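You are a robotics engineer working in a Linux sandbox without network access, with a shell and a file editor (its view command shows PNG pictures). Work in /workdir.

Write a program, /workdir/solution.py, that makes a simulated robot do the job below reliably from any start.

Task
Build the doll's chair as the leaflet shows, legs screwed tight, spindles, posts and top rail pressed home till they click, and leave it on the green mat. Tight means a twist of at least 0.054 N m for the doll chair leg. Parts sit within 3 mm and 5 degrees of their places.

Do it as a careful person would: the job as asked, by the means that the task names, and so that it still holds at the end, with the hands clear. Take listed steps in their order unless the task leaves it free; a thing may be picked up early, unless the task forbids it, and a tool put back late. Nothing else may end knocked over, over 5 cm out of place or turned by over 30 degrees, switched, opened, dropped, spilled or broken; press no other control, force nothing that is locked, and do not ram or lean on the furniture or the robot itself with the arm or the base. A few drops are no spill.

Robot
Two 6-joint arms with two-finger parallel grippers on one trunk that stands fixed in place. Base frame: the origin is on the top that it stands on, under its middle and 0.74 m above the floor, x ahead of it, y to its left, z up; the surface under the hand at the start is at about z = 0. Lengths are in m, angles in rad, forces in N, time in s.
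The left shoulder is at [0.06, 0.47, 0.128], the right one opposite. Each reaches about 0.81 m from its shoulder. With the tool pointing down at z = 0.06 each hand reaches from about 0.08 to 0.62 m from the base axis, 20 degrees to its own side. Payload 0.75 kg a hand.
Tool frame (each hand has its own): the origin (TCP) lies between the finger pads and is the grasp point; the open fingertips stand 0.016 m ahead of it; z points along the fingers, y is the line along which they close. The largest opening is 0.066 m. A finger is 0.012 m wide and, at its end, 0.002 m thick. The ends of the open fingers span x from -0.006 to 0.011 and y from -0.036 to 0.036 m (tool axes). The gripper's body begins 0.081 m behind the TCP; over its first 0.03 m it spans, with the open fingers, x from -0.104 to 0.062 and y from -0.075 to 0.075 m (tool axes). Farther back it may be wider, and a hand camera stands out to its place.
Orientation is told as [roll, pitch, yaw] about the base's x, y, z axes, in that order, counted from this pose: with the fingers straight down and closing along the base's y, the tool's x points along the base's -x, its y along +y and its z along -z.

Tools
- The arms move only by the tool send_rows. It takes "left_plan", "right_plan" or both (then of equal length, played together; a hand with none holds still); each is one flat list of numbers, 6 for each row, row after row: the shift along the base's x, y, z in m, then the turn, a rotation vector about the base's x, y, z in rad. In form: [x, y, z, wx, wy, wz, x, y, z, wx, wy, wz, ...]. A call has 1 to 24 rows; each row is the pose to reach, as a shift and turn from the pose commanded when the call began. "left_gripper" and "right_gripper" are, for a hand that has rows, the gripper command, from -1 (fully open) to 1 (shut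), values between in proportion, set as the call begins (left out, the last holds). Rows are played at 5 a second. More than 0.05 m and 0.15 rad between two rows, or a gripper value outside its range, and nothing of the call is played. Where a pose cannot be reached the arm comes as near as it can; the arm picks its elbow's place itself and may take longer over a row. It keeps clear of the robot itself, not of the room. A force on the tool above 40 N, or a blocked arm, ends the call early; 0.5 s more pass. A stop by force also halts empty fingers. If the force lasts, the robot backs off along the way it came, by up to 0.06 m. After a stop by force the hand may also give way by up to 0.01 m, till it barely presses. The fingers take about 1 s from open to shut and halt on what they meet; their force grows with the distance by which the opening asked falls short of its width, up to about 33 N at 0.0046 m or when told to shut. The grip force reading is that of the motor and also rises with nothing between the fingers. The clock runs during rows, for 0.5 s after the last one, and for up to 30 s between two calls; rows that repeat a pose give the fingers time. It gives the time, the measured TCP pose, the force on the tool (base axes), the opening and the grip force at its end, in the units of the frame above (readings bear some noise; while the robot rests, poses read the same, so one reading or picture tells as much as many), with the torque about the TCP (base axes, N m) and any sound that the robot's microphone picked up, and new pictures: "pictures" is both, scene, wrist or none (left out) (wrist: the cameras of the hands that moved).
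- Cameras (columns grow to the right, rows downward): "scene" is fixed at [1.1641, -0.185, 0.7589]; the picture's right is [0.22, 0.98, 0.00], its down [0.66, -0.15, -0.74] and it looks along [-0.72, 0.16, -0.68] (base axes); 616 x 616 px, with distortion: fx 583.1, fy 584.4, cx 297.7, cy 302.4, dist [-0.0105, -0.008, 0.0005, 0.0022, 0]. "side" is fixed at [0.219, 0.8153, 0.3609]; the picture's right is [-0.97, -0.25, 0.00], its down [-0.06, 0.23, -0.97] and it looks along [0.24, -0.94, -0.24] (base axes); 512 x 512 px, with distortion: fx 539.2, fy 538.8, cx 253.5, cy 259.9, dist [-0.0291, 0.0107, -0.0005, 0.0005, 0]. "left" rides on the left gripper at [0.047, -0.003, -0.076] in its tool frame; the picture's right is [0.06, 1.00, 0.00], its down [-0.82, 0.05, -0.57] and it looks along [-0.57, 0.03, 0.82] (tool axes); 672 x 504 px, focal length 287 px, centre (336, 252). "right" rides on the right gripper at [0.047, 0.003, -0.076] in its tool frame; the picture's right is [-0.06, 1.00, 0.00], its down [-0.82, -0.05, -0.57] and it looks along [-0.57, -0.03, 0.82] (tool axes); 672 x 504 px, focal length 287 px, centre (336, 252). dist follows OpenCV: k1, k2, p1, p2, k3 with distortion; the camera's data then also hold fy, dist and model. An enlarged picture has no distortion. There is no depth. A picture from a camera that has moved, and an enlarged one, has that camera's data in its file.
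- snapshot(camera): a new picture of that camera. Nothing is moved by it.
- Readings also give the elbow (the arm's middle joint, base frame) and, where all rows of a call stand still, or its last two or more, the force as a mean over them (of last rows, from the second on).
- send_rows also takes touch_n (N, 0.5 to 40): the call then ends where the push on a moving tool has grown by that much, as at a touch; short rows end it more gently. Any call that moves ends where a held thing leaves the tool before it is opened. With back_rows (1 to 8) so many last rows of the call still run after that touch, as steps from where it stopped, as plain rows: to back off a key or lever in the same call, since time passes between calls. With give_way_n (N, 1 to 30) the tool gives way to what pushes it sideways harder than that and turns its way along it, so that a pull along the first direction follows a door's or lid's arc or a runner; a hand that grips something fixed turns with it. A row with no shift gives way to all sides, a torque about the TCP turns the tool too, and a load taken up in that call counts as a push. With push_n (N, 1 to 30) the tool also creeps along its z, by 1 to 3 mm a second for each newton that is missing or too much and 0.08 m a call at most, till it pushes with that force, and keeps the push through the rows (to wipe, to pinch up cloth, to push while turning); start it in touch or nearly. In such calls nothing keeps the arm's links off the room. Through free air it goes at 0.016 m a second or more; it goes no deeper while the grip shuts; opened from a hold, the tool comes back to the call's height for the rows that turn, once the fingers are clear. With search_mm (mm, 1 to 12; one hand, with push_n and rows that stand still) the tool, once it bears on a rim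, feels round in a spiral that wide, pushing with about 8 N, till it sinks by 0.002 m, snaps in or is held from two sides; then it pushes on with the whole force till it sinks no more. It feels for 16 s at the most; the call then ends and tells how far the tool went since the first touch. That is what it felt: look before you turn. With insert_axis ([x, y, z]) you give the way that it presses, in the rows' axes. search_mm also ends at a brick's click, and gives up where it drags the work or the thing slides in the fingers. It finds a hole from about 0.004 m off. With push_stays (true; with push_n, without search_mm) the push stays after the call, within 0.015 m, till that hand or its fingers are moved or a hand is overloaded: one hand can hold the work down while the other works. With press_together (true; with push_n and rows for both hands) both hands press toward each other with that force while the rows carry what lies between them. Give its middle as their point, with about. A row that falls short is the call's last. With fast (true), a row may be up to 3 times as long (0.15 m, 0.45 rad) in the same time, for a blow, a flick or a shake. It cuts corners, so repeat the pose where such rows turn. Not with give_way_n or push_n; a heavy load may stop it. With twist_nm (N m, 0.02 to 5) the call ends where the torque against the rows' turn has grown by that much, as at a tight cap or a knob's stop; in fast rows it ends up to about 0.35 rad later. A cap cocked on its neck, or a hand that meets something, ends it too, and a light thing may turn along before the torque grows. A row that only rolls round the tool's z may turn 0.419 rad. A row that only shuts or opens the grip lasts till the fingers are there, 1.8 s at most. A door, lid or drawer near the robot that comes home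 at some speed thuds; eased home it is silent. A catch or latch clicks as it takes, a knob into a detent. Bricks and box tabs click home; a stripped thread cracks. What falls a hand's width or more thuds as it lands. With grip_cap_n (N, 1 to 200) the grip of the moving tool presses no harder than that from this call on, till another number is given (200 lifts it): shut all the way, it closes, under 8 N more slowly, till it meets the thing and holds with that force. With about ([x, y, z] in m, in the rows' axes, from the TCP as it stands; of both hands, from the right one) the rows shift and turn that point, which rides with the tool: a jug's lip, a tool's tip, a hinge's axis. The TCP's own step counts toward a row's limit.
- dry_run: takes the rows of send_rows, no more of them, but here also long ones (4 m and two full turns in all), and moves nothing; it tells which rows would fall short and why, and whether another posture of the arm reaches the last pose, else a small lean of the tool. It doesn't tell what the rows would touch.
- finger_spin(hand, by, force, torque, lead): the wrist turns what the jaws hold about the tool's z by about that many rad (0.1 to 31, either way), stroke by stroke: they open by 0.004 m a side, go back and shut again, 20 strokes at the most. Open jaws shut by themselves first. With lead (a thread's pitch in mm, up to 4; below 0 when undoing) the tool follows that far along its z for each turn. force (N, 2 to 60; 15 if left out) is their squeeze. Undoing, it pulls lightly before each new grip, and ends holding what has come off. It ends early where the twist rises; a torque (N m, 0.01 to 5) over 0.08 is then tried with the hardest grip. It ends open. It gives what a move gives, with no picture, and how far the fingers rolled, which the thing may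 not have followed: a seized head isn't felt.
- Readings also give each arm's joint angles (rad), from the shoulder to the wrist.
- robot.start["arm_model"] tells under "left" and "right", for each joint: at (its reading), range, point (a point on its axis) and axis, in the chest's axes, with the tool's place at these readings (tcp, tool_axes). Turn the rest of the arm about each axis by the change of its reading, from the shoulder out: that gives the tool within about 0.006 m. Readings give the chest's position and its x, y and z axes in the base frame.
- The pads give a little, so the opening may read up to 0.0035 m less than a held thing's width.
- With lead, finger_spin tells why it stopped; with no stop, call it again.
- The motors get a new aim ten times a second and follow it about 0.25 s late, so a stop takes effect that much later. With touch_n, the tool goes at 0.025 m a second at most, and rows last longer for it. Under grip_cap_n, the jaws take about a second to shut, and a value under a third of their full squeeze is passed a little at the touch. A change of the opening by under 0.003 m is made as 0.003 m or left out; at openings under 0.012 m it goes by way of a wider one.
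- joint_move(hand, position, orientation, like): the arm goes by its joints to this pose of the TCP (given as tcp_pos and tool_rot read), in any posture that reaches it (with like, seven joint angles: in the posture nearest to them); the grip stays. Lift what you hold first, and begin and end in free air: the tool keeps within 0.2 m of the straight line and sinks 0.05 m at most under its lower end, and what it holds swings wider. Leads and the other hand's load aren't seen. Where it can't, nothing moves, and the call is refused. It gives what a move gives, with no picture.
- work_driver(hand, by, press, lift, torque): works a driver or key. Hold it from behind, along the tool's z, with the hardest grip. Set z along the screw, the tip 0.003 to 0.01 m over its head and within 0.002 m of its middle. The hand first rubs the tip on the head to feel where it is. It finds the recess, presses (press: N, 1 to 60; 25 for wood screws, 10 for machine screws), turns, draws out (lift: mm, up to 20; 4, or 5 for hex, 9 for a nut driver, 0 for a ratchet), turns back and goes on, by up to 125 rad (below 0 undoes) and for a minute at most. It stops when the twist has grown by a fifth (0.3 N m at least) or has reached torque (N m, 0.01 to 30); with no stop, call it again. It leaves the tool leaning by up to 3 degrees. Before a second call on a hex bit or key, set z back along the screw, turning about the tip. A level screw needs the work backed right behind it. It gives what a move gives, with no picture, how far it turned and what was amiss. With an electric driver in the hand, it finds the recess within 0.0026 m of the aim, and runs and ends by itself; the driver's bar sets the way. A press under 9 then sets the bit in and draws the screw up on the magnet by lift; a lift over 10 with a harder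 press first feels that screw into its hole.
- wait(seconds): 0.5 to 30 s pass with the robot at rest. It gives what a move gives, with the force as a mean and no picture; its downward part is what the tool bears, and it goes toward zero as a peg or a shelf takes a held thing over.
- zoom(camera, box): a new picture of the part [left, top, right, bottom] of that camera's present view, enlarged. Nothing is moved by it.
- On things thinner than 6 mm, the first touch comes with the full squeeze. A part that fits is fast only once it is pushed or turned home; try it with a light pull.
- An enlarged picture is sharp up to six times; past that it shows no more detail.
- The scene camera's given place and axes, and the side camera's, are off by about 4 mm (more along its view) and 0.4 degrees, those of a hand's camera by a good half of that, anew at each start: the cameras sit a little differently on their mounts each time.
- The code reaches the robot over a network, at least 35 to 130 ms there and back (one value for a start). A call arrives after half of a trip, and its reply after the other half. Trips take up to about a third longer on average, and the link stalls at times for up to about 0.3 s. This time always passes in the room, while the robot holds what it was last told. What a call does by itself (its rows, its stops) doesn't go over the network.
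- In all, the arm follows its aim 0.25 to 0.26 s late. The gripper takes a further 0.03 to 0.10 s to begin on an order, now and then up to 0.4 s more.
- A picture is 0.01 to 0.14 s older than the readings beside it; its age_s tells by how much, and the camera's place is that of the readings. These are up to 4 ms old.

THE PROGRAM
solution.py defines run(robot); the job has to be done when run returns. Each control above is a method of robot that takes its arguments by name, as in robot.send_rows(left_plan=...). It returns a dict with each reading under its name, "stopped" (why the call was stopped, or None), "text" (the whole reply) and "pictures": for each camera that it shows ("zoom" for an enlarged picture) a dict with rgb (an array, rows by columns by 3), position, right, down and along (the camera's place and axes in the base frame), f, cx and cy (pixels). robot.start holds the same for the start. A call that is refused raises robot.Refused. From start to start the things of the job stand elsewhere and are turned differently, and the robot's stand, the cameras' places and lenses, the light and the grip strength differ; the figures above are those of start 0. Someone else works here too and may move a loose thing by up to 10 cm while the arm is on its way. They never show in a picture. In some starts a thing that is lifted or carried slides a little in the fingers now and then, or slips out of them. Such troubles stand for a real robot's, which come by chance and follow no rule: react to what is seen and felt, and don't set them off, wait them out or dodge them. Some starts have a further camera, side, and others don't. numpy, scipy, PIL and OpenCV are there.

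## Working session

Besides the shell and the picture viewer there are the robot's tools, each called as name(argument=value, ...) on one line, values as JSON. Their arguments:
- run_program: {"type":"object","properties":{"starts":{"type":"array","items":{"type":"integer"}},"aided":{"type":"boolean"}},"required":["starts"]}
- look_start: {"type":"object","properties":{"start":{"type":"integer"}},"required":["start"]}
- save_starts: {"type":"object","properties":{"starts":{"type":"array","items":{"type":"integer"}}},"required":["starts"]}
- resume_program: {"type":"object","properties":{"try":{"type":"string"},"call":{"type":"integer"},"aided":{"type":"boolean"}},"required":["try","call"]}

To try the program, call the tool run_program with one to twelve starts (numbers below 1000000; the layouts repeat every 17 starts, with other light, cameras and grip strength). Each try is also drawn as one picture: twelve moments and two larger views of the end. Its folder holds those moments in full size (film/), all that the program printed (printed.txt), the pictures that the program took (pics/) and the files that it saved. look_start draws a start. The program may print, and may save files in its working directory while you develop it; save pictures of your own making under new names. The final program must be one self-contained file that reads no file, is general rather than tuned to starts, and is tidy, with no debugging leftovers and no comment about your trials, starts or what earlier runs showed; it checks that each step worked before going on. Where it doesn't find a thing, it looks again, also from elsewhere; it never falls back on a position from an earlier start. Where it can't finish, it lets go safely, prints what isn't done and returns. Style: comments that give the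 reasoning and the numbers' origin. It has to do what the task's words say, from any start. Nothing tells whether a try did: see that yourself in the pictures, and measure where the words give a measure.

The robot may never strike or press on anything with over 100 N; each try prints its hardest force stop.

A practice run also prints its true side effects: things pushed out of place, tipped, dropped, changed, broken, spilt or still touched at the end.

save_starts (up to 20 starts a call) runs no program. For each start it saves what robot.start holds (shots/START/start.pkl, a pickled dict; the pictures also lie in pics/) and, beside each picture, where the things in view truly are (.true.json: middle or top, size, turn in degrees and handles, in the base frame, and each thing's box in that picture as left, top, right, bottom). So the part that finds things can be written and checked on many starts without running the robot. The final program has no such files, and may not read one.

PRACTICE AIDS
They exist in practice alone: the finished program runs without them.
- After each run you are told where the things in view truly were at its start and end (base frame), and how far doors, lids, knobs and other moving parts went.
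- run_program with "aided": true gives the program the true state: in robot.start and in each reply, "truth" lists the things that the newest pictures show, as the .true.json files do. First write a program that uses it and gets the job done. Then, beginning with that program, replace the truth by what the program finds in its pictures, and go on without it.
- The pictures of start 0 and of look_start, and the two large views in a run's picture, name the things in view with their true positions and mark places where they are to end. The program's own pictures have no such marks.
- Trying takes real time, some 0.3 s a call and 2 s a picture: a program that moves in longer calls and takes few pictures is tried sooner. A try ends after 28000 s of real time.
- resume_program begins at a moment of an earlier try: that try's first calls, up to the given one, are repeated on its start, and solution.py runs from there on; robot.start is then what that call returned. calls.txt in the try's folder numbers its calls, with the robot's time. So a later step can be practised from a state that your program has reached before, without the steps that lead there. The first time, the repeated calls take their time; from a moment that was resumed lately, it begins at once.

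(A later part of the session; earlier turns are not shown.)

View /workdir/view/a.png

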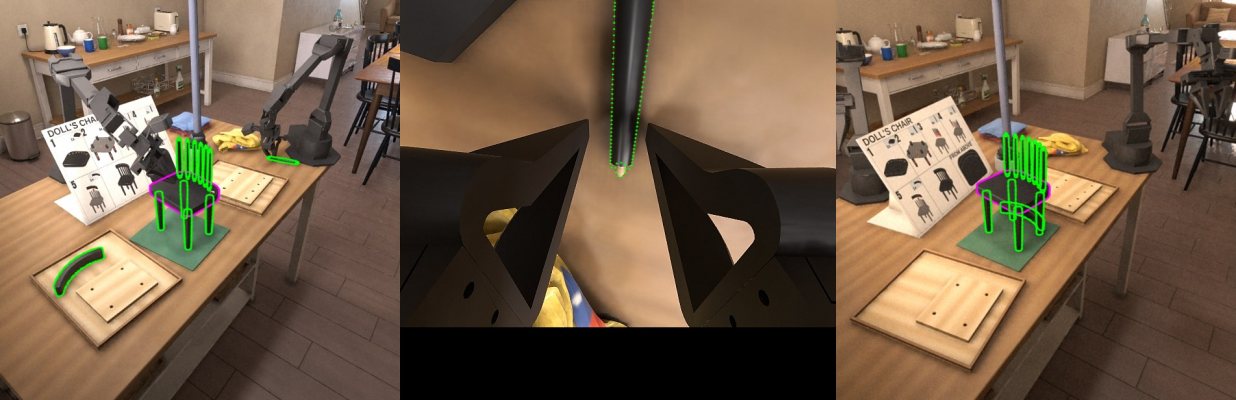

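```bash
cd /workdir; ls; wc -l src/*
```

```text
__pycache__
build.py
cam.py
devtools.py
e1.py
e2.py
e3.py
e4.py
e5.py
ed.py
final.py
kin.py
lib.py
mont.py
old
pics
plot.py
rails.pkl
runs
shots
solution.py
src
start0
strays.pkl
t1.py
t10.py
t11.py
t12.py
t13.py
t14.py
t15.py
t16.py
t17.py
t18.py
t19.py
t2.py
t20.py
t21.py
t22.py
t23.py
t24.py
t25.py
t26.py
t27.py
t28.py
t29.py
t3.py
t30.py
t31.py
t32.py
t33.py
t34.py
t35.py
t36.py
t37.py
t4.py
t5.py
t6.py
t7.py
t8.py
t9.py
topview.py
view
    13 src/_head.txt
   140 src/a_geom.py
   115 src/b_arm.py
   268 src/c_move.py
   146 src/d_view.py
   160 src/e_fit.py
   227 src/f_parts.py
    70 src/g_survey.py
   212 src/i_cell.py
   228 src/i_find.py
   416 src/j_skills.py
   127 src/j_work.py
   493 src/k_job.py
  2615 total
```

```bash
cd /workdir; cat src/_head.txt src/a_geom.py src/b_arm.py src/c_move.py
```

```text
"""Builds the doll's chair: four legs are screwed into the upturned seat, the stool is stood up on the mat,
then the five spindles, the two corner posts and the top rail are pressed home, in the leaflet's order.

- Things are found by fitting models of their outlines to the edges in the pictures.
- The motors' readings are millimetres and degrees off, so both arms and all cameras are first calibrated
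  on the seat's brass inserts.
- The joints are soft and stick. Moves are planned in joint space, with a model of that lag, and a force is
  made by aiming past a contact by as much as the joints give.
- Job.next_step picks each step from what is known of the work. A step that fails its check raises Trouble;
  the hands are then freed, everything is looked at anew and the job goes on from what is seen.

Units are m, rad and N. A pose is a 4 x 4 matrix in the base frame: T for a part, G for the tool.
"""
import collections
import copy
import functools
import itertools

import cv2
import numpy as np
from scipy.optimize import least_squares
from scipy.spatial import ConvexHull
from scipy.spatial.transform import Rotation

EX, EY, EZ = np.eye(3)
DOWN = np.diag([-1.0, 1.0, -1.0])  # tool axes at roll = pitch = yaw = 0


class Trouble(Exception):
    """A step could not be done or did not pass its check."""


# ---------------------------------------------------------------- geometry

def unit(v):
    v = np.asarray(v, float)
    return v / np.maximum(np.linalg.norm(v, axis=-1, keepdims=True), 1e-12)


def norm(v):
    return float(np.linalg.norm(v))


def wrap(angle):
    return (angle + np.pi) % (2 * np.pi) - np.pi


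def rot(vector):
    return cv2.Rodrigues(np.array(vector, float).reshape(3))[0]


def rotvec(matrix):
    return Rotation.from_matrix(matrix).as_rotvec()


def pose(position=(0, 0, 0), axes=None):
    T = np.zeros(np.shape(position)[:-1] + (4, 4)) + np.eye(4)
    T[..., :3, 3] = position
    if axes is not None:
        T[..., :3, :3] = axes
    return T


def inv(T):
    return pose(-T[:3, :3].T @ T[:3, 3], T[:3, :3].T)


def apply(T, points):
    return np.asarray(points, float) @ T[:3, :3].T + T[:3, 3]


def shifted(T, shift):
    return pose(T[:3, 3] + shift, T[:3, :3])


def turned(T, vector, about):
    """T turned by a rotation vector about a point, both in base axes."""
    R = rot(vector)
    return pose(about + R @ (T[:3, 3] - about), R @ T[:3, :3])


def difference(A, B):
    """Shift and turn (base axes) that lead from pose B to pose A."""
    return np.r_[A[:3, 3] - B[:3, 3], rotvec(A[:3, :3] @ B[:3, :3].T)]


def stepped(T, step):
    return pose(T[:3, 3] + step[:3], rot(step[3:]) @ T[:3, :3])


def between(a, b):
    """Rotation vector of the shortest turn from direction a to direction b."""
    axis = np.cross(a, b)
    return unit(axis) * np.arctan2(norm(axis), np.dot(a, b))


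def heading(v):
    return float(np.arctan2(v[1], v[0]))


def level(angle):
    return np.array([np.cos(angle), np.sin(angle), 0.0])


def tool_axes(towards, tilt=0.0, roll=0.0):
    """Fingers leaning by tilt from straight down to the heading; they close level at roll 0."""
    return rot(EZ * towards) @ rot(-EY * tilt) @ DOWN @ rot(EZ * roll)


def turns(angles, axis):
    """Stack of rotation matrices about base axis 1 (y) or 2 (z)."""
    i, j = (2, 0) if axis == 1 else (0, 1)
    R = np.zeros(np.shape(angles) + (3, 3))
    R[..., axis, axis] = 1
    R[..., i, i] = R[..., j, j] = np.cos(angles)
    R[..., j, i] = np.sin(angles)
    R[..., i, j] = -np.sin(angles)
    return R


# ---------------------------------------------------------------- obstacles
# Each obstacle is a function from points (..., 3) to their distance from it.

def capsule(a, b, radius):
    a, b = np.array(a, float), np.array(b, float)

    def distance(p):
        t = np.clip((p - a) @ (b - a) / max(np.dot(b - a, b - a), 1e-12), 0, 1)
        return np.linalg.norm(p - a - t[..., None] * (b - a), axis=-1) - radius
    return distance


def block(T, size):
    back, half = inv(T), np.array(size) / 2

    def distance(p):
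        d = np.abs(apply(back, p)) - half
        return np.linalg.norm(np.maximum(d, 0), axis=-1) + np.minimum(d.max(-1), 0)
    return distance


def balls(rows):
    centres, radii = rows[:, :3], rows[:, 3]

    def distance(p):
        square = (p * p).sum(-1)[..., None] - 2 * p @ centres.T + (centres * centres).sum(-1)
        return (np.sqrt(np.maximum(square, 0)) - radii).min(-1)
    return distance


def beads(a, b, radius, count):
    """Rows of x, y, z, radius along a line."""
    return np.c_[np.linspace(a, b, count), np.full(count, radius)]


# ---------------------------------------------------------------- the arms

JOINTS = [0, 1, 3, 4, 5, 6]  # the third of the seven readings is a dummy
ELBOW_OFFSET = 0.0596        # the elbow stands this far ahead of the upper arm's line


# Balls that fill the links and the hand, each in its own frame; the outlines are from side views.
UPPER_ARM = np.vstack([beads((0, 0, 0.1), (0, 0, 0.25), 0.031, 9), [(0.03, 0, 0.295, 0.048), (0.06, 0, 0.3, 0.033)]])
FOREARM = np.vstack([beads((0, 0, 0.03), (0, 0, 0.15), 0.026, 6), beads((0, 0, 0.18), (0, 0, 0.27), 0.036, 4)])
PALM = np.vstack([beads((0, -0.056, -0.093), (0, 0.056, -0.093), 0.028, 5),          # finger rail
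                  beads((0, 0, -0.125), (0, 0, -0.2), 0.036, 3),                     # wrist
                  beads((-0.09, -0.008, -0.117), (-0.09, 0.008, -0.117), 0.033, 2),  # block on a stalk
                  [(-0.048, 0, -0.12, 0.018), (0.047, 0, -0.08, 0.016)]])            # stalk, camera
FINGERTIP = 0.016


def finger_balls(opening):
    sections = ((0.011, 0.003, 0.002, 0.003), (0.0, 0.006, 0.005, 0.005), (-0.014, 0.01, 0.01, 0.008),
                (-0.032, 0.013, 0.016, 0.012), (-0.056, 0.013, 0.017, 0.013))
    return np.array([(i * x, j * (opening / 2 + out), z, radius)
                     for z, x, out, radius in sections for i in (-1, 1) for j in (-1, 1)])


@functools.cache
def finger_skin(opening):
    """Points on the two wedges, close enough together that no rod passes between them."""
    points = []
    for back in np.arange(0, 0.07, 0.005):
        half, thick = min(0.006 + 0.34 * back, 0.025), min(0.002 + 0.49 * back, 0.027)
        across, out = (np.linspace(0, 1, int(size / 0.006) + 2) for size in (2 * half, thick))
        rim = [(u, v) for u in across for v in out if u in (0, 1) or v in (0, 1)]
        points += [(half * (2 * u - 1), j * (opening / 2 + thick * v), FINGERTIP - back) for u, v in rim for j in (-1, 1)]
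    return np.array(points)


class Kinematics:
    """Closed-form model of one arm. Joint vectors are [heading, shoulder, elbow, forearm roll,
    wrist pitch, wrist roll], the left arm's mirrored readings turned to the right arm's signs."""

    def __init__(self, start, side):
        model = start["arm_model"][side]
        points = np.array(model["point"]) + start["chest position"]
        self.signs = np.array([-1, 1, 1, -1, 1, -1]) if side == "left" else np.ones(6)
        self.shoulder, self.stand, self.zeros = points[1], np.eye(3), np.zeros(6)
        self.upper = norm(points[3] - points[1])
        self.fore = norm(points[5] - points[3])
        self.hand = norm(np.add(model["tcp"], start["chest position"]) - points[5])
        self.bend = np.arcsin(ELBOW_OFFSET / self.upper)
        limits = np.sort(np.array(model["range"])[JOINTS] * self.signs[:, None], axis=1)
        self.low, self.high = limits[:, 0] + 0.06, limits[:, 1] - 0.06
        # Nearly stretched, the elbow has to swing widely for a millimetre of reach.
        self.low[2] = self.bend + 0.22
        self.low[4] = 0.2  # a straight wrist is singular

    def frames(self, q):
        """Axes of the upper arm, forearm and tool and places of elbow, wrist and TCP."""
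        q = np.asarray(q, float) + self.zeros
        waist = self.stand @ turns(q[..., 0], 2)
        upper = waist @ turns(q[..., 1], 1)
        fore = waist @ turns(q[..., 1] + q[..., 2], 1)
        tool = fore @ turns(q[..., 3], 2) @ turns(q[..., 4], 1) @ turns(q[..., 5], 2)
        elbow = self.shoulder + upper @ (self.upper * np.array([np.sin(self.bend), 0, np.cos(self.bend)]))
        wrist = elbow + self.fore * fore[..., 2]
        return upper, fore, tool, elbow, wrist, wrist + self.hand * tool[..., 2]

    def forward(self, q):
        _, _, tool, _, _, tcp = self.frames(q)
        return pose(tcp, tool)

    def jacobian(self, q, point):
        """Shift of a point that rides with the tool, and the tool's turn, for each joint (6 x 6)."""
        upper, fore, tool, elbow, wrist, _ = self.frames(q)
        pitch = fore @ turns(q[3] + self.zeros[3], 2)
        axes = np.array([self.stand[:, 2], upper[:, 1], fore[:, 1], fore[:, 2], pitch[:, 1], tool[:, 2]])
        levers = point - np.array([self.shoulder, self.shoulder, elbow, wrist, wrist, wrist])
        return np.c_[np.cross(axes, levers), axes].T

    def solutions(self, T):
        """Both wrist postures (elbow up) for a tool pose, limits not checked."""
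        wrist = (T[:3, 3] - self.hand * T[:3, 2] - self.shoulder) @ self.stand
        reach = norm(wrist)
        cosine = (reach ** 2 - self.upper ** 2 - self.fore ** 2) / (2 * self.upper * self.fore)
        if abs(cosine) > 1:
            return []
        fold = np.arccos(cosine)
        lean = np.arccos(wrist[2] / reach) - np.arctan2(self.fore * np.sin(fold), self.upper + self.fore * cosine)
        arm = [heading(wrist), lean - self.bend, fold + self.bend]
        W = (self.stand @ turns(arm[0], 2) @ turns(lean + fold, 1)).T @ T[:3, :3]
        roll, spin = np.arctan2(W[1, 2], W[0, 2]), np.arctan2(W[2, 1], -W[2, 0])
        pitch = np.arccos(np.clip(W[2, 2], -1, 1))
        return [wrap(np.array(arm + hand) - self.zeros)
                for hand in ([roll, pitch, spin], [roll + np.pi, -pitch, spin + np.pi])]

    def inverse(self, T, near):
        """The posture for a tool pose that continues from near, or None."""
        found = self.solutions(T)
        return min(found, key=lambda q: norm(q - near)) if found else None

    def room(self, q):
        """How far the joints are from their limits."""
        return min(np.min(q - self.low), np.min(self.high - q))

    def posture(self, T):
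        """The working posture (wrist bent down) for a tool pose, or None."""
        found = self.solutions(T)
        return found[0] if found and self.room(found[0]) > 0 else None

    def body(self, q, tool_balls):
        """Centres (..., n, 3) and radii (n) of balls that fill the arm and its hand."""
        upper, fore, tool, elbow, _, tcp = self.frames(q)
        links = ((upper, self.shoulder, UPPER_ARM), (fore, elbow, FOREARM), (tool, tcp, tool_balls))
        centres = [np.asarray(at)[..., None, :] + b[:, :3] @ np.swapaxes(R, -1, -2) for R, at, b in links]
        return np.concatenate(centres, axis=-2), np.concatenate([b[:, 3] for _, _, b in links])


STICKY = np.array([0, 1, 1, 0, 0, 0], bool)  # shoulder and elbow have a wide friction band
STIFFNESS = np.array([150, 300, 300, 55, 55, 10])  # N m / rad, from pressing on the table


class Arm(Kinematics):
    """One arm with its camera. Its poses are the true ones, as far as they are calibrated;
    self.motors is the model by which the robot reads and commands."""

    # Spread of the errors: joint zeros, the foot's place and lean, the camera's place and axes.
    SPREAD = np.r_[0.015, 0.01, 0.01, [0.05] * 3, [0.005] * 3, [0.008] * 2, [0.002] * 3, [0.003] * 3]

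    def __init__(self, cell, side):
        start = cell.robot.start
        super().__init__(start, side)
        self.cell, self.name, self.motors = cell, side, Kinematics(start, side)
        self.read(start)
        self.given_mount = inv(self.motors.forward(self.q)) @ camera_pose(start["pictures"][side])
        self.correct(np.zeros(len(self.SPREAD)))
        self.lens = Picture(start["pictures"][side], self)
        self.aim = self.q             # commanded joints
        self.way = np.ones(6)         # the way each joint last moved
        self.bias = np.zeros((2, 6))  # lag beyond the model's, moving down and up
        self.unloaded = self.bias
        self.grasp = 0.0              # the opening with which it took its load

    def correct(self, errors):
        self.errors = errors
        self.zeros, self.shoulder = errors[:6], self.motors.shoulder + errors[6:9]
        self.stand = rot([errors[9], errors[10], 0])
        self.mount = self.given_mount @ stepped(np.eye(4), errors[11:])

    def stance(self, given):
        """The posture in which a picture with that given camera pose was taken."""
        q = self.motors.inverse(given @ inv(self.given_mount), self.q)
        return self.q if q is None or np.abs(q - self.q).max() > 0.03 else q

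    def camera(self, q=None):
        return self.forward(self.q if q is None else q) @ self.mount

    def read(self, reply):
        side = self.name
        if side + "_tcp_pos" not in reply:
            return
        axes = Rotation.from_euler("xyz", reply[side + "_tool_rot"]).as_matrix() @ DOWN
        coarse = np.array(reply[side + "_joint angles"])[JOINTS] * self.signs
        fine = self.motors.inverse(pose(reply[side + "_tcp_pos"], axes), coarse)
        # The joint readings come in steps of 1.5 mrad; the tool's pose is read more finely.
        self.q = fine if fine is not None and np.abs(fine - coarse).max() < 0.03 else coarse
        self.opening = reply[side + "_gripper_width"]
        self.squeeze = reply[side + "_grasp_force"]
        self.force = np.array(reply[side + "_contact_force"])
        self.twist = float(np.dot(reply[side + "_wrist_torque"], axes[:, 2]))

    @property
    def T(self):
        return self.forward(self.q)

    @property
    def hand_balls(self):
        """Balls of the hand and of what it holds (tool frame)."""
        back = inv(self.T)
        load = [part.balls(back @ part.T) for part in self.cell.parts if part.rides_with(self)]
        return np.vstack([PALM, finger_balls(self.opening)] + load)

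    def lag(self, q, way):
        """How far the joints rest from their aim: they sag under gravity, and friction holds them
        back by a band that grows with the load (figures from moving each joint to and fro)."""
        _, fore, tool, _, wrist, _ = self.frames(q)
        reach = norm((wrist - self.shoulder)[:2])
        hand = -self.jacobian(q, wrist + tool[:, 2])[2, 3:5]
        sag = np.r_[0, 0.038 * reach, 0.009 * norm(fore[:2, 2]), 0.01 * hand, 0]
        band = np.r_[0.001, 0.028 * reach, 0.007, 0, 0, 0]
        return sag - band * way + self.bias[(way > 0).astype(int), range(6)]

    def swing(self, q):
        """Go by the joints; this also fixes the commanded pose anew."""
        T = self.motors.forward(q)
        like = np.insert(q * self.signs, 2, 0.0)
        self.cell.call("joint_move", hand=self.name, position=T[:3, 3].tolist(), like=like.tolist(),
                       orientation=Rotation.from_matrix(T[:3, :3] @ DOWN).as_euler("xyz").tolist())
        self.aim = np.array(q)

    def command(self, aims, **options):
        """Send commanded postures as rows, 24 to a call, with more between those too far apart."""
        rows = [self.aim]
        for aim in aims:
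            step = difference(self.motors.forward(aim), self.motors.forward(rows[-1]))
            count = int(max(norm(step[:3]) / 0.045, norm(step[3:]) / 0.135)) + 1
            rows += list(np.linspace(rows[-1], aim, count + 1)[1:])
        for first in range(1, len(rows), 24):
            start, part = self.motors.forward(self.aim), rows[first:first + 24]
            plan = np.concatenate([difference(self.motors.forward(q), start) for q in part])
            reply = self.send(plan, part[-1], **options)
        return reply

    def send(self, plan, aim, **options):
        reply = self.cell.call("send_rows", **{self.name + "_plan": plan.tolist()}, **options)
        self.aim = self.q if reply["stopped"] else aim  # a stop makes the measured pose the commanded one
        if reply["stopped"]:
            raise Trouble(f"the {self.name} arm {reply['stopped']}")
        return reply

    def follow(self, postures, free=True, **options):
        """Pass through postures, commanding ahead of them by the lag that each joint will have.
        After a move through free air the lag that is left improves the model."""
        aims, last = [], self.q
        for q in postures:
            moved = np.abs(q - last) > 0.0007
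            self.way = np.where(moved, np.sign(q - last), self.way)
            last = np.where(moved, q, last)
            aims.append(q - self.lag(q, self.way))
        if free:
            # The robot ignores steps under about 1 mm and 5 mrad. A last step that stays inside
            # the shoulder's friction band moves nothing, but makes it take up the exact aim.
            aims += [aims[-1] - [0, 0.008 * self.way[1], 0, 0, 0, 0], aims[-1]]
        reply = self.command(aims, **options)
        if free:
            left = self.q - self.aim - self.lag(self.q, self.way)
            if np.abs(left).max() > 0.15:  # several times any sag
                raise Trouble(f"the {self.name} arm does not follow")
            self.bias[(self.way > 0).astype(int), range(6)] += left * STICKY
            self.bias += left * [0.6, 0, 0, 0.4, 0.4, 0.4]  # these scatter by 2 mrad: average them
        return reply

    def settle(self, T, point=(0, 0, 0), tolerance=0.0006, tries=12):
        """Correct until a point of the tool frame is where the pose T has it."""
        for attempt in range(tries + 1):
            at = apply(self.T, point)
            miss = np.r_[apply(T, point) - at, difference(T, self.T)[3:]]
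            near = abs(miss[2]) < 2 * tolerance and norm(miss[3:]) < 0.012
            if attempt == tries or near and norm(miss[:2]) < tolerance:
                return
            # The last bit is left to the joints that do not stick.
            used = ~STICKY if near and norm(miss[:2]) < 0.002 else np.ones(6, bool)
            weights = np.array([1, 1, 0.3, 0.04, 0.04, 0.04])
            step = np.linalg.lstsq(self.jacobian(self.q, at) * used * weights[:, None], miss * weights, rcond=1e-4)[0]
            self.follow([self.q + step])

    def relax(self):
        """Aim at the middle of the friction bands: from their edges the joints creep by up to 10 mm."""
        middle = (self.lag(self.q, np.ones(6)) + self.lag(self.q, -np.ones(6))) / 2
        self.command([np.where(STICKY, self.q - middle, self.aim)])

    def jaws(self, opening, force=200):
        """Options of a move that opens the fingers to a width, or shuts them (0) with a force."""
        return {self.name + "_gripper": float(np.clip(1 - opening / 0.033, -1, 1)), "grip_cap_n": force}

    def grip(self, opening, force=200, rows=4):
        return self.command([self.aim] * rows, **self.jaws(opening, force))

    def take(self, part, force, pressing=False):
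        """Shut the fingers on a part. If they are pressing on the table, they slide along it under the part."""
        if not pressing:
            self.relax()
        self.grip(0, force, 6)
        self.grasp, self.unloaded = self.opening, self.bias.copy()
        if abs(self.opening - part.across(inv(part.T) @ self.T)) > 0.005:
            raise Trouble(f"the fingers missed the {part.name}")

    def holds(self):
        return abs(self.opening - self.grasp) < 0.004

    def lean(self, point, force):
        """Change of the aim at which the springy joints push with a force at a point."""
        return self.jacobian(self.q, point)[:3].T @ force / STIFFNESS

    def roll(self, angle):
        """Turn the wrist's last joint alone, which may go 0.419 rad a row."""
        count, axis = int(abs(angle) / 0.41) + 1, self.motors.forward(self.aim)[:3, 2]
        plan = np.concatenate([np.r_[0, 0, 0, axis * angle * (i + 1) / count] for i in range(count)])
        self.send(plan, self.aim + np.eye(6)[5] * angle)

    def spaced(self, corners, speed=1.0):
        """Postures along a path through corners, eased at both ends and inside a row's limits."""
        fine = np.vstack([np.linspace(a, b, 20, endpoint=False) for a, b in zip(corners, corners[1:])] + [corners[-1]])
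        _, _, tool, _, _, tcp = self.frames(fine)
        cost = np.max([np.linalg.norm(np.diff(tcp, axis=0), axis=1) / 0.03,
                       np.linalg.norm(np.diff(tool, axis=0), axis=(1, 2)) / np.sqrt(2) / 0.095,
                       np.abs(np.diff(fine, axis=0)).max(1) / 0.12], axis=0)
        run = np.r_[0, np.cumsum(cost + 1e-9)]
        t = np.linspace(0, 1, int(np.ceil(run[-1] / speed)) + 1)[1:]
        at = (t - 0.45 * np.sin(2 * np.pi * t) / (2 * np.pi)) * run[-1]
        return list(np.stack([np.interp(at, run, fine[:, j]) for j in range(6)], axis=1))

    def straight(self, A, B, near, step=0.005):
        """Postures on the straight way from pose A (left out) to pose B, or None if out of reach."""
        gap, postures = difference(B, A), []
        count = int(max(norm(gap[:3]), 0.2 * norm(gap[3:])) / step) + 1
        for share in np.linspace(0, 1, count + 1)[1:]:
            q = self.inverse(stepped(A, share * gap), near)
            if q is None or self.room(q) < -0.05 or np.abs(q - near).max() > 0.5:
                return None
            postures.append(q)
            near = q
        return postures

    def glide(self, poses, step=0.005, **options):
        """Go straight to a tool pose, or through several, by that step a row."""
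        postures, last = [self.q], self.T
        for T in np.reshape(poses, (-1, 4, 4)):
            more, last = self.straight(last, T, postures[-1], step), T
            if more is None:
                raise Trouble(f"the {self.name} arm cannot reach that far")
            postures += more
        return self.follow(postures[1:], **options)

    def clearance(self, q, obstacles, hand):
        """Least gap between the obstacles and the arm at postures q (..., 6), with those hand balls."""
        centres, radii = self.body(q, hand)
        return np.min([(distance(centres) - radii).min(-1) for distance in obstacles], axis=0)

    def balls(self, q=None):
        return np.column_stack(self.body(self.q if q is None else q, self.hand_balls))

    def bare(self, q):
        """The balls of the arm without its load."""
        return np.column_stack(self.body(q, np.vstack([PALM, finger_balls(self.opening)])))

    def rate(self, poses, obstacles, opening):
        """How well the arm can take tool poses in turn: 1 with ample room, 0 or less if not at all."""
        postures = []
        for T in poses:
            postures.append(self.posture(T))
            if postures[-1] is None or np.abs(postures[-1] - postures[max(len(postures) - 2, 0)]).max() > 1:
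                return -9.0
        gap = self.clearance(np.array(postures), obstacles, PALM).min() / 0.03
        if gap > 0:
            skin = np.vstack([apply(T, finger_skin(opening)) for T in poses])
            gap = min(gap, min(distance(skin).min() for distance in obstacles) / 0.008, 1)
        return gap * (0.5 + 0.5 * min(min(self.room(q) for q in postures) / 0.4, 1))

    def route(self, start, goal, obstacles, margin=0.03):
        """Corners of a joint path that keeps the margin, or near its ends as much of it as they have.
        Trees of random postures grow from both ends till they meet."""
        hand, tips, draw = self.hand_balls, np.array([start, goal]), self.cell.draw
        ends = self.clearance(tips, obstacles, hand)

        def free(a, b):
            q = np.linspace(a, b, int(np.abs(b - a).max() / 0.03) + 3)
            away = np.abs(q[:, None] - tips).max(-1)
            needed = np.minimum(margin, (ends - 0.002 + 1.3 * margin * away).min(-1))
            return all(np.all(self.clearance(q[part], obstacles, hand) >= needed[part]) for part in (slice(None, None, -6), slice(None)))

        def shortened(path):
            skip = next(i for i in range(len(path) - 1, 0, -1) if i == 1 or free(path[0], path[i]))
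            return path[:1] + (shortened(path[skip:]) if skip < len(path) - 1 else path[-1:])

        if free(start, goal):
            return [start, goal]
        trees = [[[start]], [[goal]]]
        for spread in np.linspace(0.15, 1.0, 900):
            fewest = min(trees, key=len)
            via = (start + (goal - start) * draw.uniform(-0.1, 1.1, 6) + 0.5 * spread * draw.normal(size=6) if draw.random() < 0.6
                   else fewest[draw.integers(len(fewest))][-1] + 0.15 * draw.normal(size=6))
            via, joined = np.clip(via, self.low, self.high), []
            for tree in trees if free(via, via) else ():
                for path in sorted(tree, key=lambda path: norm(path[-1] - via) + 0.2 * len(path))[:3]:
                    if free(path[-1], via):
                        tree.append(path + [via])
                        joined.append(tree[-1])
                        break
            if len(joined) == 2:
                return shortened(joined[0] + joined[1][-2::-1])
        if margin < 0.012:
            raise Trouble(f"no free way for the {self.name} arm")
        return self.route(start, goal, obstacles, margin / 2)
```

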